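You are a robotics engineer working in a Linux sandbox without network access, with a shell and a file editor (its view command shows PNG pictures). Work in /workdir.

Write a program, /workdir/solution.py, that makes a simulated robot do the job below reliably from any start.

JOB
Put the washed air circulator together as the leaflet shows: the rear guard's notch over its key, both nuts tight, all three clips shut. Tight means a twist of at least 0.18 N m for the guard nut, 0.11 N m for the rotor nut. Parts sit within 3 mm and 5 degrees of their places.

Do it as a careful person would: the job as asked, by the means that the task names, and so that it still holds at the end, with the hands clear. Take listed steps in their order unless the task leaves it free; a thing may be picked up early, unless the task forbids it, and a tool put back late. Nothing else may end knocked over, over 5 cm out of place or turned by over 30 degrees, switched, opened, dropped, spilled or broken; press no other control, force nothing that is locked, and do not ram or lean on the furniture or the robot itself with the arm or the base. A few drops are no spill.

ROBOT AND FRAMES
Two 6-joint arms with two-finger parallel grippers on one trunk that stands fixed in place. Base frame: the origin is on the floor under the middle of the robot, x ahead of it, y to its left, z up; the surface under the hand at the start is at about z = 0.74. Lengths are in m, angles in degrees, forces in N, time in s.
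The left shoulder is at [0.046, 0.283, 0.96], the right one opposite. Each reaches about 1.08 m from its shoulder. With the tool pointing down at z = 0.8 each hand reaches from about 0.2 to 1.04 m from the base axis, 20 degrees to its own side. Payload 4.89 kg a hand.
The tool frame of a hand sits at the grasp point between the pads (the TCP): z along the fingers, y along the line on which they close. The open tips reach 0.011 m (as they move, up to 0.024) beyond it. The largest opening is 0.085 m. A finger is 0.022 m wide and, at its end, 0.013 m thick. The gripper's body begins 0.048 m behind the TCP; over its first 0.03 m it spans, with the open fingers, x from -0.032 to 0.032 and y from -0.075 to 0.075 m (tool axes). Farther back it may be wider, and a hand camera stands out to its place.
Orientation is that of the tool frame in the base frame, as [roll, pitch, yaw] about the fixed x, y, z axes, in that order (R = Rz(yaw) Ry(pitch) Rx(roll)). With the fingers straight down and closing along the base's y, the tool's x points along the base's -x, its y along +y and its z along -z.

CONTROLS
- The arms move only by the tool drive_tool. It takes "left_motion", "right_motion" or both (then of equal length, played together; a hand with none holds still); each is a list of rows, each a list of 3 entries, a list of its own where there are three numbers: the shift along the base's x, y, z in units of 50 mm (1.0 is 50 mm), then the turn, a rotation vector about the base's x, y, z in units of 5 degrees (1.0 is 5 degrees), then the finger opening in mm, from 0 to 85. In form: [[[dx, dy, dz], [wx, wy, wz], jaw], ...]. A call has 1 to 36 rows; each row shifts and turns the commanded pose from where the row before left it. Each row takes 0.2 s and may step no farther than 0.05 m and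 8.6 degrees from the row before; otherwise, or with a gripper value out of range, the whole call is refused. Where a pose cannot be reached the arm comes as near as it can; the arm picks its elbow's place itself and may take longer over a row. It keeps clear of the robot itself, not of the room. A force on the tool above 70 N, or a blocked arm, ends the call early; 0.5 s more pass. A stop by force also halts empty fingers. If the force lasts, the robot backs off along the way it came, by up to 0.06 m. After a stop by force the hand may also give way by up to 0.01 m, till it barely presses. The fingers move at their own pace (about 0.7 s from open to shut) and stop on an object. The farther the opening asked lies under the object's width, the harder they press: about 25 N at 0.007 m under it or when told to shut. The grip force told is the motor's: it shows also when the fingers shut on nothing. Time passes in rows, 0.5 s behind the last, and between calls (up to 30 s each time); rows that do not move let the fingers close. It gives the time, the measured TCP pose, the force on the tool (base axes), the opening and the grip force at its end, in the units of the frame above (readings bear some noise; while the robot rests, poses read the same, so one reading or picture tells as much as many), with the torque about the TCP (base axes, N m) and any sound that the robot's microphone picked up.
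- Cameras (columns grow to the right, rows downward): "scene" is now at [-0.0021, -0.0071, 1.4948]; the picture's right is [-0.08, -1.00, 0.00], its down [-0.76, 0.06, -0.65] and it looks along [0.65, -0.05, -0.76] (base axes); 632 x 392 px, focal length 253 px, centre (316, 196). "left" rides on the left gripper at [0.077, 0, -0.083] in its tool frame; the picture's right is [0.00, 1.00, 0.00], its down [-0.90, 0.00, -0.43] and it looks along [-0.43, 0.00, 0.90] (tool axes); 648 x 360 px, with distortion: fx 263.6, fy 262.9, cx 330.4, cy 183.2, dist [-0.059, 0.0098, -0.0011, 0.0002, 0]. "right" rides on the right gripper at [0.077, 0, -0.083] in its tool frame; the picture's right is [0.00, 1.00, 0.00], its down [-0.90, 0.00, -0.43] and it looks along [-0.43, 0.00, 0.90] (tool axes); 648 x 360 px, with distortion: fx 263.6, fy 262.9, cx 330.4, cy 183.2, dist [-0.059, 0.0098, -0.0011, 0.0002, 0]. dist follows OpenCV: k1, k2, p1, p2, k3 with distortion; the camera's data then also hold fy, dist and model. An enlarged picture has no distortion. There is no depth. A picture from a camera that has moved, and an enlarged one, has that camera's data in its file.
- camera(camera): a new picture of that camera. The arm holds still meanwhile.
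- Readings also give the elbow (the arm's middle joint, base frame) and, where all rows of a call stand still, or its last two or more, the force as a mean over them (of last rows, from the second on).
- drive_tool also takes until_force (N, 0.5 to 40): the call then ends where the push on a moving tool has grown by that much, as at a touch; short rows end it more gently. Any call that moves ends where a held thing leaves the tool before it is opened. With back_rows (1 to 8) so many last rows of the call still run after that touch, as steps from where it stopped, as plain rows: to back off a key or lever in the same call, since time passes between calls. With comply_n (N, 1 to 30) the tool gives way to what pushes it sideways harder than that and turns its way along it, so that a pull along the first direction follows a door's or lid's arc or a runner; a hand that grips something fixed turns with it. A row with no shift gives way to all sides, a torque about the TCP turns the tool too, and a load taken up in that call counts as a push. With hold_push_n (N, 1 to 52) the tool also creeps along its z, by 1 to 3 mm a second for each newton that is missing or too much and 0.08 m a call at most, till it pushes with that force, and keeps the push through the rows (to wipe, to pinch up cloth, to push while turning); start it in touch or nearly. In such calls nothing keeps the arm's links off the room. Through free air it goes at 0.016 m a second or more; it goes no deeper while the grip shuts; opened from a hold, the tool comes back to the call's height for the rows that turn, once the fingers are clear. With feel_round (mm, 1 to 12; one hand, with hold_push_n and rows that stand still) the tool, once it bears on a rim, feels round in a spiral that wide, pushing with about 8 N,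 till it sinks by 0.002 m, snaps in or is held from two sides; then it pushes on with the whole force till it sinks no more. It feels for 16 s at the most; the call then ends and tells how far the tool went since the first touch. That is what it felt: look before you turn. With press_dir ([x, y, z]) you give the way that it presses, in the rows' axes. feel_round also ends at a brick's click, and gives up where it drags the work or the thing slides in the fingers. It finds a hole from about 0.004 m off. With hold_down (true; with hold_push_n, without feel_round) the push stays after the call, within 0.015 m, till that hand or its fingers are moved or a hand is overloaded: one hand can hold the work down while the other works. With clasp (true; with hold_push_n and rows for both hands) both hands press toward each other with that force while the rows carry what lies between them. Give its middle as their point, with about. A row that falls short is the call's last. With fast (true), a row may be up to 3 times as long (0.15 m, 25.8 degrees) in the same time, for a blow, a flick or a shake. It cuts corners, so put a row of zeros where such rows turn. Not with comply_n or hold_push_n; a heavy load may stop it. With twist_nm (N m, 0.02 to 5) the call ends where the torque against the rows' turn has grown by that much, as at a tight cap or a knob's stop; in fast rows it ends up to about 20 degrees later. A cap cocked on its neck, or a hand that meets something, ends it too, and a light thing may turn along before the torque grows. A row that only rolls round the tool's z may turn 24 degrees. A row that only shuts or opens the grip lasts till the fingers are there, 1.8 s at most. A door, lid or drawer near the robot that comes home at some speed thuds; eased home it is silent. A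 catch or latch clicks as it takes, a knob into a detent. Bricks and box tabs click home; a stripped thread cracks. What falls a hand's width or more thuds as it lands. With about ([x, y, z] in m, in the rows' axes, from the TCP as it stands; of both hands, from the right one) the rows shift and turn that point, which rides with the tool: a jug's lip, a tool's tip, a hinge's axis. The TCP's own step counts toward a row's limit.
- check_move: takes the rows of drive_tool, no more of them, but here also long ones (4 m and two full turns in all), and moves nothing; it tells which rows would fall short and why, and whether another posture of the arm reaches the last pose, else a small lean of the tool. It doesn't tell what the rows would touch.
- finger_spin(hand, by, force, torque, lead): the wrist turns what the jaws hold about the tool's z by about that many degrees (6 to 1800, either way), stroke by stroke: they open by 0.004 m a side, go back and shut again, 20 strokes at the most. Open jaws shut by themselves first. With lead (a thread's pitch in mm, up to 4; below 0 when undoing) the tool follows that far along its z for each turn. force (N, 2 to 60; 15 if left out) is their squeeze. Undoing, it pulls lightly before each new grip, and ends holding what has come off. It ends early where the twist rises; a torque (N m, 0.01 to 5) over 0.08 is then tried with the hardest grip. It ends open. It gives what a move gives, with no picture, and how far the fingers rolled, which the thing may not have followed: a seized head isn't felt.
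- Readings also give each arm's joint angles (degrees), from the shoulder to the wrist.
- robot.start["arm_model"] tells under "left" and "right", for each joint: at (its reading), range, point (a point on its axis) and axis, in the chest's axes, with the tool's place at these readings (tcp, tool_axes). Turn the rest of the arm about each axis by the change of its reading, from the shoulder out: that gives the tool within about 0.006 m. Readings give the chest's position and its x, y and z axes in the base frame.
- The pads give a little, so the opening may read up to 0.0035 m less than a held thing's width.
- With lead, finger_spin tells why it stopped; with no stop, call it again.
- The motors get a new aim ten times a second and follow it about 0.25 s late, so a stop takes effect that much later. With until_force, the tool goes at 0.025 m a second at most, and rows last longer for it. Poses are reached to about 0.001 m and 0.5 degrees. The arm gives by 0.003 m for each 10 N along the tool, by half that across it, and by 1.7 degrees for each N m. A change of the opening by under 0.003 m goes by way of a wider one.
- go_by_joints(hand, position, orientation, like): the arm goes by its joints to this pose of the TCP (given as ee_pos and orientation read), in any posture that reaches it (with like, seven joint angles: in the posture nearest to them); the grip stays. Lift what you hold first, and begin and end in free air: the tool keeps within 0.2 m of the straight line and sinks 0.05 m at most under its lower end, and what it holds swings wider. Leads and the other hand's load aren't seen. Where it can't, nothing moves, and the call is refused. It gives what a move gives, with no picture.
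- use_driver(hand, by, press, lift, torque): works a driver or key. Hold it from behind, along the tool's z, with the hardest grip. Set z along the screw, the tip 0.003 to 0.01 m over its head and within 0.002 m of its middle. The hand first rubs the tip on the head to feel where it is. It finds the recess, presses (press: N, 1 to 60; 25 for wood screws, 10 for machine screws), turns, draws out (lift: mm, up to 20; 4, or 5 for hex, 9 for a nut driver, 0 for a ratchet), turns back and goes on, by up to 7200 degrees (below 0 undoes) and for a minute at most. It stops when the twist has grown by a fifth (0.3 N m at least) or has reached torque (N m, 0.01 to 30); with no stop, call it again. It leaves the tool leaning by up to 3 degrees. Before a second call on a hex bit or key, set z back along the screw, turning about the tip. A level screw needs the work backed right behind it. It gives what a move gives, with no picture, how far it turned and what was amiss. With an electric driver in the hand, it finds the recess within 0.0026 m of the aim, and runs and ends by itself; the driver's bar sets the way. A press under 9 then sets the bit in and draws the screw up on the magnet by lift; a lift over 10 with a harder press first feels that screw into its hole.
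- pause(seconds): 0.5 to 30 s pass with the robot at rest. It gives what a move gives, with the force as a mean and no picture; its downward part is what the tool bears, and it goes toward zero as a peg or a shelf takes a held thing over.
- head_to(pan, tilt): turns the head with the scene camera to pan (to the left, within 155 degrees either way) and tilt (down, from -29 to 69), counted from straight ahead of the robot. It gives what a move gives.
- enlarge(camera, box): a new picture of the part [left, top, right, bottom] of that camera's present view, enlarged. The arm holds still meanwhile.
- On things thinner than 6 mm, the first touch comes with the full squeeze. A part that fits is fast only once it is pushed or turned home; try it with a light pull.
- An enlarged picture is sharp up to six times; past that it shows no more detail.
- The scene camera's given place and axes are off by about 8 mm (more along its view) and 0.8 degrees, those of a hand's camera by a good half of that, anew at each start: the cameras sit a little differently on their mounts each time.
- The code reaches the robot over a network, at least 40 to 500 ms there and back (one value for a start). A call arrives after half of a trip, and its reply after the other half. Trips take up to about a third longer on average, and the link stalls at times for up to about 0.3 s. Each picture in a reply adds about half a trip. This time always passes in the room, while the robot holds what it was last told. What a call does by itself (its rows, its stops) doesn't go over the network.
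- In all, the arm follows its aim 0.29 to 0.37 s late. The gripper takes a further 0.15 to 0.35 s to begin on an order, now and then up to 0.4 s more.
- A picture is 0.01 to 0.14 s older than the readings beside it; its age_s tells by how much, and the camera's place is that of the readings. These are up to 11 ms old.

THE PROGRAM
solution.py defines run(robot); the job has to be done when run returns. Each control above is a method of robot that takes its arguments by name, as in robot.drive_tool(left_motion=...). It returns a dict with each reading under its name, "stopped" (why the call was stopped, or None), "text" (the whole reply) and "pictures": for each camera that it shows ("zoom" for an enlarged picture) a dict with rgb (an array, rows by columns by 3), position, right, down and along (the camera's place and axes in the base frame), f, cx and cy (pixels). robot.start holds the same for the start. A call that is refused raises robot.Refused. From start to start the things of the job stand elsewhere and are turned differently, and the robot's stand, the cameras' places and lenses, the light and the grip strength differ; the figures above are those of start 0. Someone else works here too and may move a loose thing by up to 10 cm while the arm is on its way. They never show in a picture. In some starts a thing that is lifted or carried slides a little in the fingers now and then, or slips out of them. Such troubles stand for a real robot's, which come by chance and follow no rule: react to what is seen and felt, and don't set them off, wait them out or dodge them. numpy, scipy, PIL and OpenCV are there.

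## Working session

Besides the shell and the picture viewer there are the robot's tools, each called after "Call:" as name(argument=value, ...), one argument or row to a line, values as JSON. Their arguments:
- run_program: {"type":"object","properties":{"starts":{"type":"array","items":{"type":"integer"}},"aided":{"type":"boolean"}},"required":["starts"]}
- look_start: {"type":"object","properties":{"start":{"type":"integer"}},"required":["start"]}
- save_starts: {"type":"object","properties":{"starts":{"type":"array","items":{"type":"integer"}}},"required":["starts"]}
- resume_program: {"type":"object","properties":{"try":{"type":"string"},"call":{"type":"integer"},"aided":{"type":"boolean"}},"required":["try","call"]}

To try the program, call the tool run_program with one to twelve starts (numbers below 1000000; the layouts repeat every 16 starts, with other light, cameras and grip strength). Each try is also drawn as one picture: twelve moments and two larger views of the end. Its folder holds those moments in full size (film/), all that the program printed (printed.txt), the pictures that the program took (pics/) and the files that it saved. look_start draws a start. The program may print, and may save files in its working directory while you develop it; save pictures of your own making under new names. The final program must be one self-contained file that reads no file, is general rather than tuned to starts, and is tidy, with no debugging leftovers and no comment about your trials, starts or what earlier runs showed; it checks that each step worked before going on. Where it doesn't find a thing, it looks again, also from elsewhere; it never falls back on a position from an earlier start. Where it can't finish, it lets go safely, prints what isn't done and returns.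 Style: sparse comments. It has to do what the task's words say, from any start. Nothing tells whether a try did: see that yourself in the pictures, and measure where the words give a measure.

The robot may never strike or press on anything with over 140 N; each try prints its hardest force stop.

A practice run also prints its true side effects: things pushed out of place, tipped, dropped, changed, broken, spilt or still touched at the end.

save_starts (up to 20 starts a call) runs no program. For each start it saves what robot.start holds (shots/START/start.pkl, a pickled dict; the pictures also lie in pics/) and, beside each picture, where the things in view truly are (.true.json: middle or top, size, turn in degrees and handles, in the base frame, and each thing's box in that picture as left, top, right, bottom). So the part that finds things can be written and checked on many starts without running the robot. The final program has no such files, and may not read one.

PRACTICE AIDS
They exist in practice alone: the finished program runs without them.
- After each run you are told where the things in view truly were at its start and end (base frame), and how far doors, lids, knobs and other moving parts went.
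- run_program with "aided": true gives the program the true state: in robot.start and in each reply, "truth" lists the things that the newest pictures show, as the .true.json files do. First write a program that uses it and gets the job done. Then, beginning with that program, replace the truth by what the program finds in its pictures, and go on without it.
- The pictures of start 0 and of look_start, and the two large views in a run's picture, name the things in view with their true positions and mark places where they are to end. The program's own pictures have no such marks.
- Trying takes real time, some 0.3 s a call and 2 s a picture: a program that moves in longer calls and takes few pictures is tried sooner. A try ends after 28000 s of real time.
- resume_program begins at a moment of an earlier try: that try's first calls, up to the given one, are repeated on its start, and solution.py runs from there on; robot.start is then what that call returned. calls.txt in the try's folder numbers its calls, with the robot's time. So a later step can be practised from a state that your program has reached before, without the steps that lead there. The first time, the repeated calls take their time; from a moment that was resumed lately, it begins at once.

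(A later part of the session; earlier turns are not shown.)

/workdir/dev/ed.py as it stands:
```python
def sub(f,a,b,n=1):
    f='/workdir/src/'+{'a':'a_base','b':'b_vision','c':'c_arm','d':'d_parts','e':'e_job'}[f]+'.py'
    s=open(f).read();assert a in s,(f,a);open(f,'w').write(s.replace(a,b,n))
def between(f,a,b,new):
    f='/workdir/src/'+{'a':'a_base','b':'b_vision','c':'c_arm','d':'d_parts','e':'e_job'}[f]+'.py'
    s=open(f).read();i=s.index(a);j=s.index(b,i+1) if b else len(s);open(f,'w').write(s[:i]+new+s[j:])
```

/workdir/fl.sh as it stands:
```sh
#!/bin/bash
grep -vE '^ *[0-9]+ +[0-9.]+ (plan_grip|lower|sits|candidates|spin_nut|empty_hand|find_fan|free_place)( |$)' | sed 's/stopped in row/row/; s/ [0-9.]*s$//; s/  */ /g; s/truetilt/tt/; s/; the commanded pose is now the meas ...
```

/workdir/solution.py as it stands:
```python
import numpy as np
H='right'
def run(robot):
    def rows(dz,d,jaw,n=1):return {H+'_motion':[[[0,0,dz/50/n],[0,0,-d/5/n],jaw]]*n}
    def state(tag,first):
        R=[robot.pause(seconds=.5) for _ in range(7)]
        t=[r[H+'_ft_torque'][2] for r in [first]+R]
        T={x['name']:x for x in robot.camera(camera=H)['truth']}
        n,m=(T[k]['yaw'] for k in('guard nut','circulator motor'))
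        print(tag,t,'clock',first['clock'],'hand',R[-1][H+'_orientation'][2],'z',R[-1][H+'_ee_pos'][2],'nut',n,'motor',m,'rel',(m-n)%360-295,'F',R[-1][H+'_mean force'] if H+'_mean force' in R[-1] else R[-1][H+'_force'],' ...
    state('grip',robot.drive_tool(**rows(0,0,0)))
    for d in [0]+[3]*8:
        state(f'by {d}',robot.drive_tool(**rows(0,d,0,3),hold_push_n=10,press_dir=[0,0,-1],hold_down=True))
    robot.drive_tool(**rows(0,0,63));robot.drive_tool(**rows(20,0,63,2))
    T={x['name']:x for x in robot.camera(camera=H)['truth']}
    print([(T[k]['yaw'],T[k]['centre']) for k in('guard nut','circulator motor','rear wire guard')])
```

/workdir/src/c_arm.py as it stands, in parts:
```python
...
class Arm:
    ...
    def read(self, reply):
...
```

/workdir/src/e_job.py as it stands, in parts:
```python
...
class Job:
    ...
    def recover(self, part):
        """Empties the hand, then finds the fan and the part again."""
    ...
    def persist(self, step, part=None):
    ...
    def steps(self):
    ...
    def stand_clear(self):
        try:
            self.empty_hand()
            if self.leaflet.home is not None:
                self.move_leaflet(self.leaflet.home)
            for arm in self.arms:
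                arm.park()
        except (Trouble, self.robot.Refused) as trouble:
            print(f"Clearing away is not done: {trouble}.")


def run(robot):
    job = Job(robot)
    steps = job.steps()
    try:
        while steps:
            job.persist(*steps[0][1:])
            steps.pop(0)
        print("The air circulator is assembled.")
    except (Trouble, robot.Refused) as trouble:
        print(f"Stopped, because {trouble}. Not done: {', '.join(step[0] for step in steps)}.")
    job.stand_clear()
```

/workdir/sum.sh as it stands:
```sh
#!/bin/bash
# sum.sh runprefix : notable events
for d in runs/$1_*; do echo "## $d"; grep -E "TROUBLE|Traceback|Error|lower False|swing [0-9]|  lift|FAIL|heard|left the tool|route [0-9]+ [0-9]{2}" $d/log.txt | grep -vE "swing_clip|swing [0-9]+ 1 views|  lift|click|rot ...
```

```bash
cd /workdir; cat > dev/e8.py <<'E'
exec(open('dev/ed.py').read())
between('e','    def persist(self','    def steps(self','''    def persist(self, step, part=None):
        troubles = []
        while True:
            try:
                if troubles and step != self.get_bearings:
                    self.recover(part)
                return step(part) if part else step()
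            except Trouble as trouble:
                troubles.append(str(trouble))
                if len(troubles) >= TRIES or troubles[-5:] == [str(trouble)] * 5:
                    raise
                print(f"Looking again, because {trouble}.")

''')
E
python3 dev/e8.py; cat src/b_vision.py
```

```text
# ---------------------------------------------------------------- cameras

def ramp(value, low, high):
    return np.clip((value - low) / (high - low), 0, 1)


def box_corners(xs, ys, zs):
    return grid(xs, ys, zs).T


def finger_hulls(gap):
    """Convex pieces of both fingers in the tool frame."""
    tip, h = fingertip(gap), gap / 2
    knuckle = box_corners((-0.014, 0.014), (h + 0.002, h + 0.024), (tip - 0.056, tip - 0.04))
    hulls = [box_corners((-0.0115, 0.0115), (h - 0.0005, h + 0.008), (tip - 0.04, tip + 0.0005)),
             box_corners((-0.008, 0.008), (h, h + 0.014), (tip - 0.045, tip - 0.003)),
             np.vstack([knuckle, box_corners((-0.02, 0.02), (0.008, 0.03), (-0.075,))]),
             box_corners((-0.008, 0.008), (h + 0.01, h + 0.04), (tip - 0.06, tip - 0.04)),
             box_corners((-0.012, 0.012), (0.045, 0.08), (-0.075, -0.04))]
    return hulls + [hull * [1, -1, 1] for hull in hulls]


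class Camera:
    """A hand's camera, with the correction of its mount and the colour in which it sees the table."""

    def __init__(self, arm, picture):
        self.arm, self.first = arm, picture
        self.fix = np.zeros(6)
        self.grey = None
        axes = Rotation.from_matrix(np.array([picture[k] for k in ("right", "down", "along")]).T).as_matrix()
        self.mount_p = arm.R.T @ (picture["position"] - arm.p)
        self.mount_R = arm.R.T @ axes

    def shoot(self):
        name = self.arm.name
        return View(self, self.arm.robot.camera(camera=name)["pictures"][name])

    def enlarge(self, points):
        """An enlarged picture that holds these points."""
        arm = self.arm
        axes = arm.R @ self.mount_R
        here = dict(self.first, position=arm.p + arm.R @ self.mount_p,
                    right=axes[:, 0], down=axes[:, 1], along=axes[:, 2])
        uv = View(self, here).project(points)
        size = np.array(self.first["rgb"].shape[1::-1])
        low = np.clip(uv.min(0), 0, size - 40)
        high = np.clip(uv.max(0), low + 40, size)
        box = [int(v) for v in (*low, *high)]
        return View(self, arm.robot.enlarge(camera=arm.name, box=box)["pictures"]["zoom"])


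class View:
    """One picture with the place it was taken from."""

    def __init__(self, camera, picture):
        self.camera, self.rgb, self.gap = camera, np.asarray(picture["rgb"]), camera.arm.gap
        self.axes = Rotation.from_matrix(np.array([picture[k] for k in ("right", "down", "along")]).T).as_matrix()
        self.position = np.array(picture["position"], float)
        self.tool_R = self.axes @ camera.mount_R.T
        self.tool_p = self.position - self.tool_R @ camera.mount_p
        self.focal = np.array([picture["f"], picture.get("fy", picture["f"])])
        self.centre = np.array([picture["cx"], picture["cy"]]) - 0.5
        self.dist = picture.get("dist")
        self.layers = {}

    def pose(self, fix=None):
        fix = self.camera.fix if fix is None else fix
        return self.position + self.axes @ fix[:3], self.axes @ turn(fix[3:])

    def project(self, points, fix=None):
        position, axes = self.pose(fix)
        q = (points - position) @ axes
        n = q[..., :2] / np.maximum(q[..., 2:], 0.005)
        if self.dist is not None:
            k1, k2, p1, p2, k3 = self.dist
            x, y = n[..., 0], n[..., 1]
            r = np.minimum(x * x + y * y, 3.0)
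            n = n * (1 + r * (k1 + r * (k2 + r * k3)))[..., None]
            n = n + (r < 3.0)[..., None] * np.stack([2 * p1 * x * y + p2 * (r + 2 * x * x),
                                                     p1 * (r + 2 * y * y) + 2 * p2 * x * y], -1)
        return self.centre + self.focal * n

    def covered(self, hulls):
        """Mask of the pixels that these convex bodies hide."""
        mask = np.zeros(self.rgb.shape[:2], np.uint8)
        position, axes = self.pose()
        for hull in hulls:
            ends = hull[:, None] + (hull[None] - hull[:, None]) * np.linspace(0, 0.5, 4)[:, None, None, None]
            points = ends.reshape(-1, 3) if len(hull) <= 16 else hull
            points = points[(points - position) @ axes[:, 2] > 0.01]
            if len(points) > 2:
                uv = np.clip(self.project(points), -5000, 5000).astype(np.int32)
                cv2.fillConvexPoly(mask, cv2.convexHull(uv), 1)
        return mask

    def hide(self, hulls):
        self.layers["open"] = self.layer("open") * (1 - self.covered(hulls))
        return self

    def layer(self, name):
        if name not in self.layers:
            self.layers[name] = self._layer(name).astype(np.float32)
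        return self.layers[name]

    def _layer(self, name):
        if name == "open":
            return 1 - self.covered([self.tool_p + h @ self.tool_R.T for h in finger_hulls(self.gap)])
        if name == "colour":
            grey = self.camera.grey
            return cv2.GaussianBlur(self.rgb.astype(np.float32), (0, 0), 0.6) / grey
        if name.startswith("not "):
            return 1 - self.layer(name[4:])
        red, green, blue = self.layer("colour").transpose(2, 0, 1)
        light = (red + green + blue) / 3
        if name == "light":
            return light
        if name == "shade":
            return np.log(light + 0.1) * -0.7
        if name == "green":
            return green - red
        if name == "red":
            return (red - blue) / (light + 0.3)
        if name == "cream":
            return 3 * np.minimum(self.layer("red"), 0.3 - self.layer("red")).clip(-0.1, 0.12) + 0.4 * light
        cool, warm = (green - red) / (light + 0.1), (red - blue) / (light + 0.1)
        if name == "teal":
            return ramp(cool, 0.12, 0.25)
        if name == "orange":
            return ramp(warm, 0.35, 0.55)
        if name == "white":
            return ramp(light, 1.08, 1.3) * ramp(warm, 0.45, 0.3) * ramp(cool, 0.25, 0.12)
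        if name == "dark":
            return ramp(light, 0.85, 0.55) * ramp(np.hypot(cool, warm), 0.25, 0.15)
        return ramp(np.hypot(cool, warm), 0.13, 0.07) * ramp(light, 0.45, 0.6) * ramp(light, 1.45, 1.25)

    def sample(self, image, uv):
        """Values at these pixels; NaN outside the picture."""
        if isinstance(image, str):
            image = self.layer(image)
        flat = uv.reshape(-1, 2)
        values = ndimage.map_coordinates(image, [flat[:, 1], flat[:, 0]], order=1, cval=np.nan)
        return values.reshape(uv.shape[:-1])

    def seen(self, name, points):
        """Values of a layer at these points; NaN where the fingers or the frame hide them."""
        uv = self.project(points)
        return np.where(self.sample("open", uv) > 0.99, self.sample(name, uv), np.nan)


# ---------------------------------------------------------------- searching the table

def disc(inner, outer, z):
    points = grid(*[np.arange(-outer, outer + 1e-6, max(outer / 40, 0.001))] * 2, [z]).T
    reach = norm(points[:, :2])
    return points[(reach >= inner) & (reach <= outer)]


class Chart:
    """What several views show together on level planes over the table."""

    def __init__(self, views, hidden=(), cell=0.004, level=TABLE, witnesses=1):
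        self.views, self.cell, self.level, self.witnesses = views, cell, level, witnesses
        xs, ys = np.arange(0.16, 1.44, cell), np.arange(-0.8, 0.8, cell)
        self.xy = np.stack(np.meshgrid(xs, ys, indexing="ij"), -1)
        self.open = [v.layer("open") * (1 - v.covered(hidden)) for v in views]
        self.planes, self.maps = {}, {}

    def plane(self, name, z):
        """The mean of a layer on the plane z above the level, and where some view sees that plane."""
        z = round(z, 3)
        if z not in self.maps:
            points = np.dstack([self.xy, np.full(self.xy.shape[:2], self.level + z)])
            uvs = [v.project(points).astype(np.float32) for v in self.views]
            weights = [cv2.remap(free, uv, None, cv2.INTER_LINEAR) for free, uv in zip(self.open, uvs)]
            self.maps[z] = uvs, weights
        if (name, z) not in self.planes:
            uvs, weights = self.maps[z]
            total = sum(w * cv2.remap(v.layer(name), uv, None, cv2.INTER_LINEAR)
                        for v, uv, w in zip(self.views, uvs, weights))
            cover = sum(weights)
            self.planes[name, z] = total / np.maximum(cover, self.witnesses), np.minimum(cover, 1)
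        return self.planes[name, z]

    def score(self, template, yaw=0.0):
        """For each place, how well the template's patches (layer, points, floor, full) show there."""
        score = 1.0
        for name, points, floor, full in template:
            cells = np.round((points @ spin(yaw).T)[:, :2] / self.cell).astype(int)
            half = abs(cells).max()
            kernel = np.zeros((2 * half + 1,) * 2, np.float32)
            np.add.at(kernel, tuple((cells + half).T), 1 / len(cells))
            value, cover = (cv2.filter2D(m, -1, kernel, borderType=cv2.BORDER_CONSTANT)
                            for m in self.plane(name, points[0, 2]))
            score = score * (floor + (1 - floor) * np.clip(value / np.maximum(cover, 0.5) / full, 0, 1))
        return score

    def peaks(self, score, count=3, apart=0.04):
        """The best places as (score, point)."""
        score, found = cv2.GaussianBlur(score, (0, 0), 1), []
        for _ in range(count):
            cell = np.unravel_index(score.argmax(), score.shape)
            near = norm(self.xy - self.xy[cell]) < apart
            top = near & (score >= 0.9 * score[cell])
            found.append((score[cell], np.append(self.xy[top].mean(0), self.level)))
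            score[near] = 0
        return found


# ---------------------------------------------------------------- fitting outlines

class Edge:
    """An outline of a part. Of each sample's alternatives the outermost shows; the layer falls across it."""

    def __init__(self, points, outward, layer, reach=1.0, weight=1.0, either_way=False):
        self.points, self.outward = points, outward
        self.along, self.round = np.cross(UP, outward), True
        self.layer, self.reach, self.weight, self.either_way = layer, reach, weight, either_way


def ring(profile, layer, inner=False, samples=72, **kwargs):
    out = radial(np.arange(samples) * 360.0 / samples)
    points = np.stack([r * out + z * UP for r, z in profile], 1)
    return Edge(points, -out if inner else out, layer, **kwargs)


def strip(corners, layer, turns=(0,), spacing=0.003, thick=0.0, **kwargs):
    """Straight edges through corners that run anticlockwise round the part, repeated at these turns."""
    corners, points, along = np.array(corners, float), [], []
    for a, b in zip(corners, corners[1:]):
        n = max(1, round(norm(b - a) / spacing))
        points.append(a + np.outer((np.arange(n) + 0.5) / n, b - a))
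        along.append(np.tile(unit(b - a), (n, 1)))
    points, along = (np.vstack([np.vstack(v) @ spin(t).T for t in turns]) for v in (points, along))
    edge = Edge(np.stack([points, points + thick * UP], 1), unit(np.cross(along, UP)), layer, **kwargs)
    edge.along, edge.round = along, False
    return edge


def silhouette(view, edge, p, R, fix=None):
    """The edge's samples as the view shows them: model points, pixels, normals and pixels per metre."""
    points = p + edge.points @ R.T
    uv = view.project(points, fix)
    along = unit(view.project(points[:, 0] + 1e-4 * edge.along @ R.T, fix) - uv[:, 0])
    normal = along[:, ::-1] * [1, -1]
    normal *= np.sign(dot(view.project(points[:, 0] + 1e-4 * edge.outward @ R.T, fix) - uv[:, 0], normal))[:, None]
    index = np.arange(len(uv)), dot(uv, normal[:, None]).argmax(1)
    scale = view.focal[0] / np.maximum((points[index] - view.position) @ view.axes[:, 2], 0.02)
    return edge.points[index], uv[index], normal, scale


def sweep(views, edges, p, R, places, axes, blur=0.0005):
    """Of these poses near (p, R), the one at which the outlines show best."""
    total = np.zeros(len(places))
    for view, edge in itertools.product(views, edges):
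        own, _, normal, scale = silhouette(view, edge, p, R)
        sigma = max(1.0, blur * np.median(scale))
        smooth = cv2.GaussianBlur(view.layer(edge.layer), (0, 0), sigma)
        smooth[cv2.erode(view.layer("open"), np.ones((5, 5))) < 1] = np.nan
        uv = view.project(places[:, None] + own @ axes.swapaxes(-1, -2))
        fall = view.sample(smooth, uv - sigma * normal) - view.sample(smooth, uv + sigma * normal)
        fall = np.nan_to_num(abs(fall) if edge.either_way else fall)
        total += edge.weight * np.tanh(fall / 0.12).sum(1)
    best = total.argmax()
    return places[best], axes[best]


def trace(view, edge, p, R, reach, fix=None):
    """Seeks the edge near its expected place: model points, found pixels, normals per metre, and found flags."""
    own, uv, normal, scale = silhouette(view, edge, p, R, fix)
    along = normal[:, ::-1] * [1, -1]
    span = max(2.5, min(reach, edge.reach) * np.median(scale))
    blur = max(1.0, span / 8)
    offsets = np.arange(-span - 2 * blur, span + 2 * blur, 0.5)
    line = uv[:, None] + normal[:, None] * offsets[:, None]
    values = sum(view.sample(edge.layer, line + s * along[:, None]) for s in (-1.5, 0, 1.5)) / 3
    values[~(view.sample("open", line) > 0.99)] = np.nan
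    fall = -ndimage.gaussian_filter1d(values, 2 * blur, axis=1, order=1, truncate=2.0) * 5 * blur
    visible = ~np.isnan(fall[:, len(offsets) // 2])
    fall = np.nan_to_num(abs(fall) if edge.either_way else fall, nan=9.0)
    peak = (fall[:, 1:-1] >= fall[:, :-2]) & (fall[:, 1:-1] >= fall[:, 2:]) & (fall[:, 1:-1] < 9)
    rank = np.where(peak & (abs(offsets[1:-1]) <= span), fall[:, 1:-1] * (1 - 0.4 * (offsets[1:-1] / span) ** 2), 0)
    i, j = np.arange(len(uv)), rank.argmax(1) + 1
    before, top, after = fall[i, j - 1], fall[i, j], fall[i, j + 1]
    shift = offsets[j] + 0.25 * (before - after) / np.minimum(before - 2 * top + after, -1e-9)
    found = rank.max(1) > 0.05
    return own[visible], (uv + normal * shift[:, None])[visible], (normal / scale[:, None])[visible], found[visible]


ON_TABLE = np.array([0.02, 0.02, 1e-5, 1e-4, 1e-4, 0.3])
LEVEL = np.array([0.01, 0.01, 0.01, 1e-4, 1e-4, 0.3])
LOOSE = np.array([0.01, 0.01, 0.01, 0.2, 0.2, 0.3])
MOUNT_DOUBT = np.array([0.004, 0.004, 0.006, 0.008, 0.008, 0.008])


def fit(views, edges, p, R, doubt=ON_TABLE, reach=0.008, finest=0.0012, frame=np.eye(3), calibrate=False):
    """Fits a part's pose, and on request the camera's mount, to its outlines.

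    Returns the pose, the share of each edge that was found where expected, and the mount's correction.
    """
    x = np.zeros(12)
    x[6:] = views[0].camera.fix
    spread = np.r_[doubt, MOUNT_DOUBT]
    free = np.arange(12 if calibrate else 6)

    def state(x, edge=None):
        turning = x[3:6] * [1, 1, not (edge and edge.round)]
        return p + frame @ x[:3], turn(frame @ turning) @ R, x[6:] if calibrate else None

    def miss_of(x, view, edge, own, uv, normal, _):
        q, A, fix = state(x, edge)
        return dot(view.project(q + own @ A.T, fix) - uv, normal)

    def misses(x, traces):
        return [miss_of(x, *traced) for traced in traces]

    for window in [w for w in (0.016, 0.008, 0.008, 0.004, 0.003, 0.002, 0.0012, 0.0012) if finest <= w <= reach]:
        traces = [(v, e, *trace(v, e, *state(x, e)[:2], window, state(x)[2])) for v in views for e in edges]
        weight = np.concatenate([e.weight * found * (1.0 if window <= e.reach else 0.1)
                                 for _, e, _, _, _, found in traces])
        for _ in range(4):
            miss = np.concatenate(misses(x, traces))
            slope = np.stack([(np.concatenate(misses(x + 1e-6 * np.eye(12)[k], traces)) - miss) / 1e-6
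                              for k in free], 1)
            w = weight / (1 + (miss / (0.25 * window)) ** 2) / 0.001 ** 2
            normal = slope.T @ (w[:, None] * slope) + np.diag(spread[free] ** -2.0)
            x[free] -= np.linalg.solve(normal, slope.T @ (w * miss) + x[free] / spread[free] ** 2)
    hits = [(t[1], t[5] & (abs(m) < 0.0007)) for t, m in zip(traces, misses(x, traces))]
    shares = [sum(h.sum() for f, h in hits if f is e) / max(sum(len(h) for f, h in hits if f is e), 12) for e in edges]
    return *state(x)[:2], np.array(shares), x[6:]
```

```bash
cd /workdir; python3 build.py; python3 - <<'E'
import re,ast,collections
s=open('solution.py').read()
print(len(s.split('\n')),[i+1 for i,l in enumerate(s.split('\n')) if len(l)>120])
t=ast.parse(s)
names=set()
for n in ast.walk(t):
    if isinstance(n,(ast.FunctionDef,ast.ClassDef)):names.add(n.name)
    if isinstance(n,ast.Name) and isinstance(n.ctx,ast.Store):names.add(n.id)
    if isinstance(n,ast.Attribute) and isinstance(n.ctx,ast.Store):names.add(n.attr)
    if isinstance(n,ast.arg):names.add(n.arg)
loads=collections.Counter()
for n in ast.walk(t):
    if isinstance(n,ast.Name) and isinstance(n.ctx,ast.Load):loads[n.id]+=1
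    if isinstance(n,ast.Attribute) and isinstance(n.ctx,ast.Load):loads[n.attr]+=1
print([n for n in names if not loads[n]])
E
python3 -m pyflakes solution.py 2>&1 | head
```

```text
1948 []
['run', '_', '__init__']
python3.13: No module named pyflakes
```

```bash
cd /workdir; python3 build.py spy tq; python3 -c "
import importlib.util
s=importlib.util.spec_from_file_location('s','solution.py');m=importlib.util.module_from_spec(s);s.loader.exec_module(m);print('ok')"; rm -f log.txt
```

```text
ok
```

Call:
run_program(
  starts=[208,209,210,211,213,215,216,217,219,220,221,222],
  aided=true,
)

```text
start 208: the program ran to its end; ended at 883 s after 308 calls; force stops 0; side effects: none; picture: runs/065_start208/film.png
truly, at the start (base frame, m): circulator motor middle [0.736, -0.173, 0.824], turned -159.0 degrees; rear wire guard middle [0.466, -0.124, 0.761], turned -14.0 degrees; rotor middle [0.948, 0.028, 0.754], turned 51.0 degrees; front wire guard middle [1.011, -0.183, 0.769], turned 89.0 degrees; guard nut middle [0.807, 0.096, 0.748], turned -69.0 degrees; rotor nut middle [0.786, 0.001, 0.751], turned 145.0 degrees; lower guard clip middle [0.438, -0.237, 0.777], turned to -0.0 degrees (shut 90.0, open 0.0); leaflet middle [0.795, 0.26, 0.873], turned 0.0 degrees; right guard clip middle [0.567, -0.104, 0.777], turned to -0.0 degrees (shut 90.0, open 0.0); left guard clip middle [0.386, -0.058, 0.777], turned to -0.0 degrees (shut 90.0, open 0.0)
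truly, at the end (base frame, m): circulator motor middle [0.735, -0.173, 0.824], turned -162.0 degrees; rear wire guard middle [0.738, -0.183, 0.866], turned -163.0 degrees; rotor middle [0.736, -0.169, 0.882], turned 25.0 degrees; front wire guard middle [0.736, -0.175, 0.91], turned 68.0 degrees; guard nut middle [0.735, -0.173, 0.856], turned -109.0 degrees; rotor nut middle [0.735, -0.173, 0.907], turned -130.0 degrees; right guard clip middle [0.671, -0.244, 0.892], turned to 90.0 degrees (shut 90.0, open 0.0)
truly, parts that move: lower guard clip turns from 90 (shut) to 0 (open) degrees: -0 at the start, -0 to 90 on the way, 90 at the end; right guard clip turns from 90 (shut) to 0 (open) degrees: -0 at the start, -0 to 90 on the way, 90 at the end; left guard clip turns from 90 (shut) to 0 (open) degrees: -0 at the start, -0 to 90 on the way, 90 at the end
The guard nut is tightened to 0.41 N m.
The rotor nut is tightened to 0.22 N m.
The air circulator is assembled.

start 209: the program ran to its end; ended at 994 s after 302 calls; force stops 0; side effects: none; picture: runs/065_start209/film.png
truly, at the start (base frame, m): circulator motor middle [0.746, 0.141, 0.824], turned 127.0 degrees; rear wire guard middle [0.898, 0.36, 0.761], turned -93.0 degrees; rotor middle [0.929, -0.164, 0.754], turned -90.0 degrees; front wire guard middle [0.73, -0.098, 0.769], turned -17.0 degrees; guard nut middle [0.914, 0.08, 0.748], turned 2.0 degrees; rotor nut middle [0.926, -0.061, 0.751], turned -78.0 degrees; lower guard clip middle [0.781, 0.366, 0.777], turned to -0.0 degrees (shut 90.0, open 0.0); left guard clip middle [0.947, 0.452, 0.777], turned to -0.0 degrees (shut 90.0, open 0.0); right guard clip middle [0.938, 0.266, 0.777], turned to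 -0.0 degrees (shut 90.0, open 0.0)
truly, at the end (base frame, m): circulator motor middle [0.748, 0.141, 0.824], turned 126.0 degrees; rear wire guard middle [0.739, 0.136, 0.866], turned 126.0 degrees; rotor middle [0.753, 0.141, 0.882], turned -62.0 degrees; front wire guard middle [0.748, 0.142, 0.91], turned 2.0 degrees; guard nut middle [0.748, 0.141, 0.856], turned 48.0 degrees; rotor nut middle [0.748, 0.141, 0.907], turned -68.0 degrees; right guard clip middle [0.661, 0.181, 0.892], turned to 90.0 degrees (shut 90.0, open 0.0)
truly, parts that move: lower guard clip turns from 90 (shut) to 0 (open) degrees: -0 at the start, -0 to 90 on the way, 90 at the end; left guard clip turns from 90 (shut) to 0 (open) degrees: -0 at the start, -0 to 90 on the way, 90 at the end; right guard clip turns from 90 (shut) to 0 (open) degrees: -0 at the start, -0 to 90 on the way, 90 at the end
The guard nut is tightened to 0.37 N m.
The rotor nut is tightened to 0.25 N m.
The air circulator is assembled.

start 210: the program ran to its end; ended at 890 s after 292 calls; force stops 0; side effects: none; picture: runs/065_start210/film.png
truly, at the start (base frame, m): circulator motor middle [0.781, 0.055, 0.824], turned -20.0 degrees; rear wire guard middle [0.767, 0.403, 0.761], turned -7.0 degrees; rotor middle [0.974, -0.214, 0.754], turned -163.0 degrees; front wire guard middle [0.757, -0.236, 0.769], turned 92.0 degrees; guard nut middle [0.957, 0.166, 0.748], turned 4.0 degrees; rotor nut middle [0.905, -0.085, 0.751], turned 135.0 degrees; lower guard clip middle [0.753, 0.287, 0.777], turned to -0.0 degrees (shut 90.0, open 0.0); left guard clip middle [0.679, 0.458, 0.777], turned to -0.0 degrees (shut 90.0, open 0.0)
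truly, at the end (base frame, m): circulator motor middle [0.78, 0.055, 0.824], turned -23.0 degrees; rear wire guard middle [0.784, 0.064, 0.866], turned -23.0 degrees; rotor middle [0.781, 0.051, 0.882], turned -140.0 degrees; front wire guard middle [0.78, 0.056, 0.91], turned 112.0 degrees; guard nut middle [0.78, 0.055, 0.856], turned 3.0 degrees; rotor nut middle [0.78, 0.055, 0.907], turned 155.0 degrees
truly, parts that move: lower guard clip turns from 90 (shut) to 0 (open) degrees: -0 at the start, -0 to 90 on the way, 90 at the end; left guard clip turns from 90 (shut) to 0 (open) degrees: -0 at the start, -0 to 90 on the way, 90 at the end; right guard clip turns from 90 (shut) to 0 (open) degrees: -0 at the start, -0 to 90 on the way, 90 at the end
The guard nut is tightened to 0.46 N m.
Looking again, because the fingers did not close on the rotor.
The rotor nut is tightened to 0.22 N m.
The air circulator is assembled.

start 211: the program ran to its end; ended at 864 s after 290 calls; force stops 0; side effects: none; picture: runs/065_start211/film.png
truly, at the start (base frame, m): circulator motor middle [0.687, 0.079, 0.824], turned 90.0 degrees; rear wire guard middle [0.757, 0.38, 0.761], turned 93.0 degrees; rotor middle [0.981, -0.214, 0.754], turned 169.0 degrees; front wire guard middle [0.711, -0.22, 0.769], turned -151.0 degrees; guard nut middle [0.998, 0.23, 0.748], turned -65.0 degrees; left guard clip middle [0.718, 0.285, 0.777], turned to -0.0 degrees (shut 90.0, open 0.0); right guard clip middle [0.707, 0.471, 0.777], turned to -0.0 degrees (shut 90.0, open 0.0); lower guard clip middle [0.874, 0.387, 0.777], turned to -0.0 degrees (shut 90.0, open 0.0)
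truly, at the end (base frame, m): circulator motor middle [0.688, 0.08, 0.824], turned 87.0 degrees; rear wire guard middle [0.679, 0.08, 0.866], turned 85.0 degrees; rotor middle [0.686, 0.075, 0.882], turned -166.0 degrees; front wire guard middle [0.688, 0.08, 0.91], turned -129.0 degrees; guard nut middle [0.688, 0.08, 0.856], turned -98.0 degrees; rotor nut middle [0.688, 0.08, 0.907], turned -35.0 degrees; right guard clip middle [0.648, 0.165, 0.892], turned to 90.0 degrees (shut 90.0, open 0.0)
truly, parts that move: left guard clip turns from 90 (shut) to 0 (open) degrees: -0 at the start, -0 to 90 on the way, 90 at the end; right guard clip turns from 90 (shut) to 0 (open) degrees: -0 at the start, -0 to 90 on the way, 90 at the end; lower guard clip turns from 90 (shut) to 0 (open) degrees: -0 at the start, -0 to 90 on the way, 90 at the end
The guard nut is tightened to 0.43 N m.
The rotor nut is tightened to 0.24 N m.
The air circulator is assembled.

start 213: the program ran to its end; ended at 994 s after 340 calls; force stops 0; side effects: none; picture: runs/065_start213/film.png
truly, at the start (base frame, m): circulator motor middle [0.804, -0.256, 0.824], turned -99.0 degrees; rear wire guard middle [0.52, -0.171, 0.761], turned -4.0 degrees; rotor middle [0.945, -0.053, 0.754], turned 79.0 degrees; front wire guard middle [1.008, -0.25, 0.769], turned -91.0 degrees; guard nut middle [0.676, -0.174, 0.748], turned -77.0 degrees; rotor nut middle [0.744, -0.045, 0.751], turned 4.0 degrees; lower guard clip middle [0.512, -0.288, 0.777], turned to -0.0 degrees (shut 90.0, open 0.0); left guard clip middle [0.43, -0.12, 0.777], turned to -0.0 degrees (shut 90.0, open 0.0); right guard clip middle [0.616, -0.134, 0.777], turned to -0.0 degrees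 (shut 90.0, open 0.0)
truly, at the end (base frame, m): circulator motor middle [0.802, -0.256, 0.824], turned -99.0 degrees; rear wire guard middle [0.811, -0.258, 0.866], turned -99.0 degrees; rotor middle [0.798, -0.253, 0.882], turned 89.0 degrees; front wire guard middle [0.801, -0.256, 0.91], turned 114.0 degrees; guard nut middle [0.802, -0.256, 0.856], turned -63.0 degrees; rotor nut middle [0.802, -0.256, 0.907], turned -45.0 degrees; lower guard clip middle [0.708, -0.241, 0.892], turned to 90.0 degrees (shut 90.0, open 0.0)
truly, parts that move: lower guard clip turns from 90 (shut) to 0 (open) degrees: -0 at the start, -0 to 90 on the way, 90 at the end; left guard clip turns from 90 (shut) to 0 (open) degrees: -0 at the start, -0 to 90 on the way, 90 at the end; right guard clip turns from 90 (shut) to 0 (open) degrees: -0 at the start, -0 to 90 on the way, 90 at the end
The guard nut is tightened to 0.36 N m.
The rotor nut is tightened to 0.25 N m.
The air circulator is assembled.

start 215: the program ran to its end; ended at 983 s after 313 calls; force stops 0; side effects: none; picture: runs/065_start215/film.png
truly, at the start (base frame, m): circulator motor middle [0.763, 0.126, 0.824], turned 26.0 degrees; rear wire guard middle [0.811, 0.419, 0.761], turned -135.0 degrees; rotor middle [0.945, -0.172, 0.754], turned 10.0 degrees; front wire guard middle [0.724, -0.188, 0.769], turned -29.0 degrees; guard nut middle [0.927, 0.154, 0.748], turned -119.0 degrees; rotor nut middle [0.979, 0.08, 0.751], turned -121.0 degrees; right guard clip middle [0.777, 0.321, 0.777], turned to -0.0 degrees (shut 90.0, open 0.0)
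truly, at the end (base frame, m): circulator motor middle [0.768, 0.122, 0.824], turned 16.0 degrees; rear wire guard middle [0.765, 0.131, 0.866], turned 16.0 degrees; rotor middle [0.769, 0.126, 0.882], turned 23.0 degrees; front wire guard middle [0.766, 0.122, 0.91], turned -12.0 degrees; guard nut middle [0.768, 0.122, 0.856], turned -8.0 degrees; rotor nut middle [0.768, 0.122, 0.907], turned -96.0 degrees
truly, parts that move: right guard clip turns from 90 (shut) to 0 (open) degrees: -0 at the start, -0 to 90 on the way, 90 at the end; left guard clip turns from 90 (shut) to 0 (open) degrees: -0 at the start, -0 to 90 on the way, 90 at the end; lower guard clip turns from 90 (shut) to 0 (open) degrees: -0 at the start, -0 to 90 on the way, 90 at the end
The guard nut is tightened to 0.47 N m.
The rotor nut is tightened to 0.17 N m.
The air circulator is assembled.

start 216: the program ran to its end; ended at 1013 s after 321 calls; force stops 0; side effects: none; picture: runs/065_start216/film.png
truly, at the start (base frame, m): circulator motor middle [0.792, 0.212, 0.824], turned -65.0 degrees; rear wire guard middle [0.787, 0.462, 0.761], turned -5.0 degrees; rotor middle [0.952, -0.194, 0.754], turned -95.0 degrees; front wire guard middle [0.721, -0.219, 0.769], turned 178.0 degrees; guard nut middle [0.812, 0.039, 0.748], turned -34.0 degrees; rotor nut middle [0.928, 0.21, 0.751], turned 70.0 degrees; left guard clip middle [0.699, 0.515, 0.777], turned to -0.0 degrees (shut 90.0, open 0.0); lower guard clip middle [0.776, 0.345, 0.777], turned to -0.0 degrees (shut 90.0, open 0.0); right guard clip middle [0.884, 0.497, 0.777], turned to -0.0 degrees (shut 90.0, open 0.0)
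truly, at the end (base frame, m): circulator motor middle [0.791, 0.211, 0.824], turned -70.0 degrees; rear wire guard middle [0.8, 0.214, 0.866], turned -70.0 degrees; rotor middle [0.796, 0.21, 0.882], turned -68.0 degrees; front wire guard middle [0.791, 0.209, 0.91], turned -151.0 degrees; guard nut middle [0.791, 0.211, 0.856], turned -131.0 degrees; rotor nut middle [0.791, 0.211, 0.907], turned -150.0 degrees
truly, parts that move: left guard clip turns from 90 (shut) to 0 (open) degrees: -0 at the start, -0 to 90 on the way, 90 at the end; lower guard clip turns from 90 (shut) to 0 (open) degrees: -0 at the start, -0 to 90 on the way, 90 at the end; right guard clip turns from 90 (shut) to 0 (open) degrees: -0 at the start, -0 to 90 on the way, 89.9 at the end
The guard nut is tightened to 0.48 N m.
The rotor nut is tightened to 0.41 N m.
The air circulator is assembled.

start 217: the program ran to its end; ended at 975 s after 318 calls; force stops 0; side effects: none; picture: runs/065_start217/film.png
truly, at the start (base frame, m): circulator motor middle [0.761, 0.176, 0.824], turned 119.0 degrees; rear wire guard middle [0.764, 0.517, 0.761], turned -106.0 degrees; rotor middle [0.957, -0.137, 0.754], turned -164.0 degrees; front wire guard middle [0.739, -0.077, 0.769], turned -101.0 degrees; guard nut middle [0.929, 0.198, 0.748], turned -57.0 degrees; rotor nut middle [0.868, 0.337, 0.751], turned 116.0 degrees; right guard clip middle [0.78, 0.415, 0.777], turned to -0.0 degrees (shut 90.0, open 0.0); lower guard clip middle [0.652, 0.55, 0.777], turned to -0.0 degrees (shut 90.0, open 0.0)
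truly, at the end (base frame, m): circulator motor middle [0.761, 0.176, 0.824], turned 120.0 degrees; rear wire guard middle [0.753, 0.172, 0.866], turned 120.0 degrees; rotor middle [0.761, 0.171, 0.882], turned -150.0 degrees; front wire guard middle [0.761, 0.177, 0.91], turned -86.0 degrees; guard nut middle [0.761, 0.176, 0.856], turned 146.0 degrees; rotor nut middle [0.761, 0.176, 0.907], turned 156.0 degrees; right guard clip middle [0.678, 0.223, 0.892], turned to 89.9 degrees (shut 90.0, open 0.0)
truly, parts that move: right guard clip turns from 90 (shut) to 0 (open) degrees: -0 at the start, -0 to 90 on the way, 89.9 at the end; lower guard clip turns from 90 (shut) to 0 (open) degrees: -0 at the start, -0 to 90 on the way, 90 at the end; left guard clip turns from 90 (shut) to 0 (open) degrees: -0 at the start, -0 to 90 on the way, 90 at the end
The guard nut is tightened to 0.45 N m.
The rotor nut is tightened to 0.23 N m.
The air circulator is assembled.

start 219: the program ran to its end; ended at 1051 s after 321 calls; force stops 0; side effects: none; picture: runs/065_start219/film.png
truly, at the start (base frame, m): circulator motor middle [0.729, 0.132, 0.824], turned 0.0 degrees; rear wire guard middle [0.779, 0.416, 0.761], turned -121.0 degrees; rotor middle [0.98, -0.2, 0.754], turned 94.0 degrees; front wire guard middle [0.731, -0.136, 0.769], turned 19.0 degrees; guard nut middle [0.904, 0.089, 0.748], turned 16.0 degrees; rotor nut middle [0.998, 0.1, 0.751], turned 105.0 degrees; right guard clip middle [0.769, 0.313, 0.777], turned to -0.0 degrees (shut 90.0, open 0.0); lower guard clip middle [0.678, 0.476, 0.777], turned to -0.0 degrees (shut 90.0, open 0.0)
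truly, at the end (base frame, m): circulator motor middle [0.729, 0.133, 0.824], turned -5.0 degrees; rear wire guard middle [0.73, 0.143, 0.866], turned -6.0 degrees; rotor middle [0.724, 0.134, 0.882], turned 119.0 degrees; front wire guard middle [0.728, 0.133, 0.91], turned 41.0 degrees; guard nut middle [0.729, 0.133, 0.856], turned -151.0 degrees; rotor nut middle [0.729, 0.133, 0.907], turned 128.0 degrees; left guard clip middle [0.652, 0.189, 0.892], turned to 90.0 degrees (shut 90.0, open 0.0)
truly, parts that move: right guard clip turns from 90 (shut) to 0 (open) degrees: -0 at the start, -0 to 90 on the way, 90 at the end; lower guard clip turns from 90 (shut) to 0 (open) degrees: -0 at the start, -0 to 90 on the way, 90 at the end; left guard clip turns from 90 (shut) to 0 (open) degrees: -0 at the start, -0 to 90 on the way, 90 at the end
The guard nut is tightened to 0.37 N m.
The rotor nut is tightened to 0.27 N m.
Looking again, because the fingers did not close on the front guard.
The air circulator is assembled.

start 220: the program ran to its end; ended at 867 s after 279 calls; force stops 0; side effects: none; picture: runs/065_start220/film.png
truly, at the start (base frame, m): circulator motor middle [0.712, 0.175, 0.824], turned 172.0 degrees; rear wire guard middle [0.791, 0.532, 0.761], turned -164.0 degrees; rotor middle [0.95, -0.091, 0.754], turned -147.0 degrees; front wire guard middle [0.734, -0.035, 0.769], turned -86.0 degrees; guard nut middle [0.858, 0.265, 0.748], turned 80.0 degrees; rotor nut middle [0.774, 0.296, 0.751], turned -144.0 degrees; right guard clip middle [0.713, 0.463, 0.777], turned to -0.0 degrees (shut 90.0, open 0.0)
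truly, at the end (base frame, m): circulator motor middle [0.712, 0.176, 0.824], turned 169.0 degrees; rear wire guard middle [0.71, 0.167, 0.866], turned 169.0 degrees; rotor middle [0.713, 0.171, 0.882], turned -125.0 degrees; front wire guard middle [0.712, 0.177, 0.91], turned -67.0 degrees; guard nut middle [0.712, 0.176, 0.856], turned 172.0 degrees; rotor nut middle [0.712, 0.176, 0.907], turned -19.0 degrees; right guard clip middle [0.622, 0.146, 0.892], turned to 90.0 degrees (shut 90.0, open 0.0); lower guard clip middle [0.73, 0.27, 0.892], turned to 90.0 degrees (shut 90.0, open 0.0)
truly, parts that move: right guard clip turns from 90 (shut) to 0 (open) degrees: -0 at the start, -0 to 90 on the way, 90 at the end; left guard clip turns from 90 (shut) to 0 (open) degrees: -0 at the start, -0 to 90 on the way, 90 at the end; lower guard clip turns from 90 (shut) to 0 (open) degrees: -0 at the start, -0 to 90 on the way, 90 at the end
The guard nut is tightened to 0.41 N m.
The rotor nut is tightened to 0.30 N m.
The air circulator is assembled.

start 221: the program ran to its end; ended at 912 s after 326 calls; force stops 0; side effects: none; picture: runs/065_start221/film.png
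truly, at the start (base frame, m): circulator motor middle [0.699, -0.208, 0.824], turned -157.0 degrees; rear wire guard middle [0.434, -0.172, 0.761], turned 10.0 degrees; rotor middle [0.968, -0.016, 0.754], turned -102.0 degrees; front wire guard middle [1.05, -0.245, 0.769], turned -25.0 degrees; guard nut middle [0.559, 0.014, 0.748], turned 97.0 degrees; rotor nut middle [0.676, -0.047, 0.751], turned 167.0 degrees; lower guard clip middle [0.454, -0.287, 0.777], turned to -0.0 degrees (shut 90.0, open 0.0); leaflet middle [0.824, 0.203, 0.873], turned -3.0 degrees; right guard clip middle [0.518, -0.112, 0.777], turned to -0.0 degrees (shut 90.0, open 0.0); left guard clip middle [0.334, -0.144, 0.777], turned to -0.0 degrees (shut 90.0, open 0.0)
truly, at the end (base frame, m): circulator motor middle [0.699, -0.207, 0.824], turned -158.0 degrees; rear wire guard middle [0.702, -0.216, 0.866], turned -158.0 degrees; rotor middle [0.701, -0.212, 0.882], turned -130.0 degrees; front wire guard middle [0.698, -0.207, 0.91], turned -30.0 degrees; guard nut middle [0.699, -0.207, 0.856], turned 60.0 degrees; rotor nut middle [0.699, -0.207, 0.907], turned -123.0 degrees; right guard clip middle [0.64, -0.282, 0.892], turned to 90.0 degrees (shut 90.0, open 0.0)
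truly, parts that move: lower guard clip turns from 90 (shut) to 0 (open) degrees: -0 at the start, -0 to 90 on the way, 90 at the end; right guard clip turns from 90 (shut) to 0 (open) degrees: -0 at the start, -0 to 90 on the way, 90 at the end; left guard clip turns from 90 (shut) to 0 (open) degrees: -0 at the start, -0 to 90 on the way, 90 at the end
The guard nut is tightened to 0.32 N m.
The rotor nut is tightened to 0.30 N m.
The air circulator is assembled.

start 222: the program ran to its end; ended at 1037 s after 387 calls; force stops 0; side effects: none; picture: runs/065_start222/film.png
truly, at the start (base frame, m): circulator motor middle [0.81, -0.214, 0.824], turned 162.0 degrees; rear wire guard middle [0.515, -0.176, 0.761], turned -78.0 degrees; rotor middle [0.991, 0.002, 0.754], turned 82.0 degrees; front wire guard middle [1.075, -0.21, 0.769], turned 106.0 degrees; guard nut middle [0.701, -0.06, 0.748], turned 38.0 degrees; rotor nut middle [0.594, -0.022, 0.751], turned 151.0 degrees; right guard clip middle [0.579, -0.258, 0.777], turned to -0.0 degrees (shut 90.0, open 0.0); lower guard clip middle [0.401, -0.202, 0.777], turned to -0.0 degrees (shut 90.0, open 0.0); left guard clip middle [0.538, -0.076, 0.777], turned to -0.0 degrees (shut 90.0, open 0.0); leaflet middle [0.786, 0.216, 0.873], turned 1.0 degrees
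truly, at the end (base frame, m): circulator motor middle [0.809, -0.212, 0.824], turned 160.0 degrees; rear wire guard middle [0.805, -0.221, 0.866], turned 160.0 degrees; rotor middle [0.805, -0.211, 0.882], turned 116.0 degrees; front wire guard middle [0.809, -0.212, 0.91], turned 100.0 degrees; guard nut middle [0.809, -0.212, 0.856], turned 6.0 degrees; rotor nut middle [0.809, -0.212, 0.907], turned 134.0 degrees
truly, parts that move: right guard clip turns from 90 (shut) to 0 (open) degrees: -0 at the start, -0 to 90 on the way, 90 at the end; lower guard clip turns from 90 (shut) to 0 (open) degrees: -0 at the start, -0 to 90 on the way, 90 at the end; left guard clip turns from 90 (shut) to 0 (open) degrees: -0 at the start, -0 to 90 on the way, 90 at the end
Looking again, because the fingers did not close on the guard nut.
The guard nut is tightened to 0.38 N m.
The rotor nut is tightened to 0.22 N m.
The air circulator is assembled.
```

```bash
cd /workdir; python3 - <<'E'
import glob,re
for nm,gi in(('0.36',0),('0.22',1)):
  for d in sorted(glob.glob('runs/065_*')):
    for l in open(d+'/log.txt'):
        if 'WRING '+nm in l:
            L=[eval(x) for x in re.findall(r'\[[^\]]*\]',l)]
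            t,a,b=L
            import numpy as np
            m=np.array(t).reshape(-1,3)
            w=lambda x:(x+180)%360-180
            print(d[-3:],'nut turned',w((a[gi]-a[2])-(b[gi]-b[2])),'motor',w(b[2]-a[2]),re.search(r'dz \S+',l)[0],'means',(m.mean(1)*100).round().astype(int),'peak',m.max())
  print()
E
./sum.sh 065 150 8; grep -h "heard" runs/065_*/log.txt | grep -o "'heard': '[^']*'" | sort | uniq -c
```

```text
208 nut turned 9.0 motor 0.0 dz 1.7 means [32 31 21 29 32 41] peak 0.51
209 nut turned 12.0 motor 0.0 dz 2.1 means [16 18 23 23 25 28 37] peak 0.45
210 nut turned 1.0 motor 0.0 dz 1.6 means [46] peak 0.51
211 nut turned 11.0 motor 0.0 dz 0.0 means [26 26 20 34 28 33 43] peak 0.62
213 nut turned 10.0 motor 0.0 dz -0.2 means [20 22 28 23 16 13 -6  3 21 27 34 36] peak 0.51
215 nut turned 6.0 motor -1.0 dz 0.4 means [20 28 28 35 47] peak 0.59
216 nut turned 16.0 motor 0.0 dz 0.8 means [17 20 22 23 18 29 36 32 48] peak 0.55
217 nut turned 9.0 motor 0.0 dz 1.1 means [24 23 24 30 32 45] peak 0.57
219 nut turned 7.0 motor 0.0 dz 1.1 means [21 30 27 33 37] peak 0.51
220 nut turned 7.0 motor 0.0 dz 1.7 means [22 30 34 35 41] peak 0.52
221 nut turned 12.0 motor 0.0 dz 0.2 means [16 22 22 24 27 28 32 31 31 24 21 14] peak 0.49
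222 nut turned 11.0 motor 0.0 dz 1.9 means [19 23 18 27 26 36 38] peak 0.47

208 nut turned 6.0 motor 0.0 dz 0.4 means [13 13 16 15 18 19 22 22 10 15 18 13] peak 0.29
209 nut turned 9.0 motor 0.0 dz 1.7 means [14 16 16 18 25] peak 0.36
210 nut turned 10.0 motor 0.0 dz 1.5 means [ 8 12 16 15 11 11 22 22] peak 0.36
211 nut turned 11.0 motor 0.0 dz 2.0 means [12  9 15 12 15 13 24] peak 0.25
213 nut turned 11.0 motor 0.0 dz 0.6 means [ 6  6 11  7  9 12 11  8  8 14 11 10] peak 0.2
213 nut turned 2.0 motor 0.0 dz 1.9 means [11 25] peak 0.44
215 nut turned 9.0 motor 0.0 dz 1.5 means [15 14  8  2  1  4 11 17 13  7 16 10] peak 0.26
216 nut turned 11.0 motor 0.0 dz 2.2 means [18 20 21 20 19 41] peak 0.49
217 nut turned 12.0 motor 0.0 dz 1.4 means [13 17 12 12 11 11 16 23] peak 0.25
219 nut turned 0.0 motor 0.0 dz 2.2 means [27] peak 0.36
220 nut turned 6.0 motor 0.0 dz 1.3 means [13 13 16 18 30] peak 0.36
221 nut turned 10.0 motor 0.0 dz 2.1 means [13 17 13 12 18 14 30] peak 0.41
222 nut turned 5.0 motor 0.0 dz -0.6 means [13 13 19 17 14 16 19 22 12 19 15 16] peak 0.3

## runs/065_start208
 258 784.7 swing 240 6 views 0 true [-0.0]
## runs/065_start209
 252 881.0 swing 120 6 views 10 true [-0.0]
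## runs/065_start210
 134 442.3 !! TROUBLE the fingers did not close on the rotor
 140 453.0 gauge rotor FAIL [8 0] p [ 975.7 -210.2 0. ] moved [0. 0. 0.] tilt 0.0 | err [0.] tt 0
 142 455.2 gauge rotor FAIL [6 0] p [ 975.7 -210.2 0. ] moved [0. 0. 0.] tilt 0.0 | err [0.] tt 0
## runs/065_start211
## runs/065_start213
## runs/065_start215
 285 915.4 swing 0 6 views 10 true [-0.0]
## runs/065_start216
## runs/065_start217
 84 208.1 -> lower False
## runs/065_start219
 170 562.2 gauge rear guard FAIL [62 44 11 4 90 76] p [730.5 133.4 104.7] moved [0. 0. 0.] tilt 0.0 | err [ 1.3 0.9 -0.3] tt 0 dyaw -0.6
 222 821.9 !! TROUBLE the fingers did not close on the front guard
 228 832.5 gauge front guard FAIL [9 0] p [ 731.7 -135.9 -0. ] moved [0. 0. 0.] tilt 0.0 | err [-91.3 2.1 0.5] tt 0
 230 835.2 gauge front guard FAIL [9 0] p [ 731.7 -135.9 -0. ] moved [0. 0. 0.] tilt 0.0 | err [-91.3 2.1 0.5] tt 0
 283 959.3 swing 240 6 views 10 true [-0.0]
 311 1024.4 swing 240 6 views 70 true [72.0]
## runs/065_start220
## runs/065_start221
 266 790.2 swing 240 6 views 0 true [-0.0]
 307 870.5 swing 240 6 views 0 true [-0.0]
## runs/065_start222
 140 294.9 !! TROUBLE the fingers did not close on the guard nut
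 146 306.6 gauge guard nut FAIL [0 0 0] p [700.9 -59.7 0. ] moved [0. 0. 0.] tilt 0.0 | err [-64.1 -40.7 -0.5] tt 0
 148 309.0 gauge guard nut FAIL [0 0 0] p [700.9 -59.7 0. ] moved [0. 0. 0.] tilt 0.0 | err [-64.1 -40.7 -0.5] tt 0
 337 934.6 swing 240 6 views 0 true [-0.0]
     36 'heard': 'click'
```

```bash
cd /workdir; cat > dev/e9.py <<'E'
exec(open('dev/ed.py').read())
sub('e','''            except Trouble as trouble:
                troubles.append''','''            except (Trouble, self.robot.Refused) as trouble:
                troubles.append''')
sub('e','''        print("The air circulator is assembled.")
    except (Trouble, robot.Refused) as trouble:''','''        print("The air circulator is assembled.")
    except Exception as trouble:''')
sub('e','''        except (Trouble, self.robot.Refused) as trouble:
            print(f"Clearing''','''        except Exception as trouble:
            print(f"Clearing''')
E
python3 dev/e9.py; python3 build.py; grep -c "" solution.py; grep -n "truth\|open(\|pickle\|_log" solution.py; grep -n "#" solution.py | grep -v -- "-----"; tail -42 solution.py; cp -r src src_v7; cp solution.py dev/solution_v7.py
```

```text
1947
1719:                # The plate rests on the key: a small turn each way lets the notch drop over it.
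                    self.recover(part)
                return step(part) if part else step()
            except (Trouble, self.robot.Refused) as trouble:
                troubles.append(str(trouble))
                if len(troubles) >= TRIES or troubles[-5:] == [str(trouble)] * 5:
                    raise
                print(f"Looking again, because {trouble}.")

    def steps(self):
        return [("finding the parts", self.get_bearings, None),
                *((f"{part.name} within reach", self.make_room, part) for part in self.parts[1:]),
                ("rear guard on", self.mount, self.rear),
                ("guard nut on", self.mount, self.guard_nut),
                ("guard nut tight", self.tighten, self.guard_nut),
                ("rotor on", self.mount, self.rotor),
                ("rotor nut on", self.mount, self.rotor_nut),
                ("rotor nut tight", self.tighten, self.rotor_nut),
                ("front guard on", self.mount, self.front),
                ("clips shut", self.shut_clips, None)]

    def stand_clear(self):
        try:
            self.empty_hand()
            if self.leaflet.home is not None:
                self.move_leaflet(self.leaflet.home)
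            for arm in self.arms:
                arm.park()
        except Exception as trouble:
            print(f"Clearing away is not done: {trouble}.")


def run(robot):
    job = Job(robot)
    steps = job.steps()
    try:
        while steps:
            job.persist(*steps[0][1:])
            steps.pop(0)
        print("The air circulator is assembled.")
    except Exception as trouble:
        print(f"Stopped, because {trouble}. Not done: {', '.join(step[0] for step in steps)}.")
    job.stand_clear()
```

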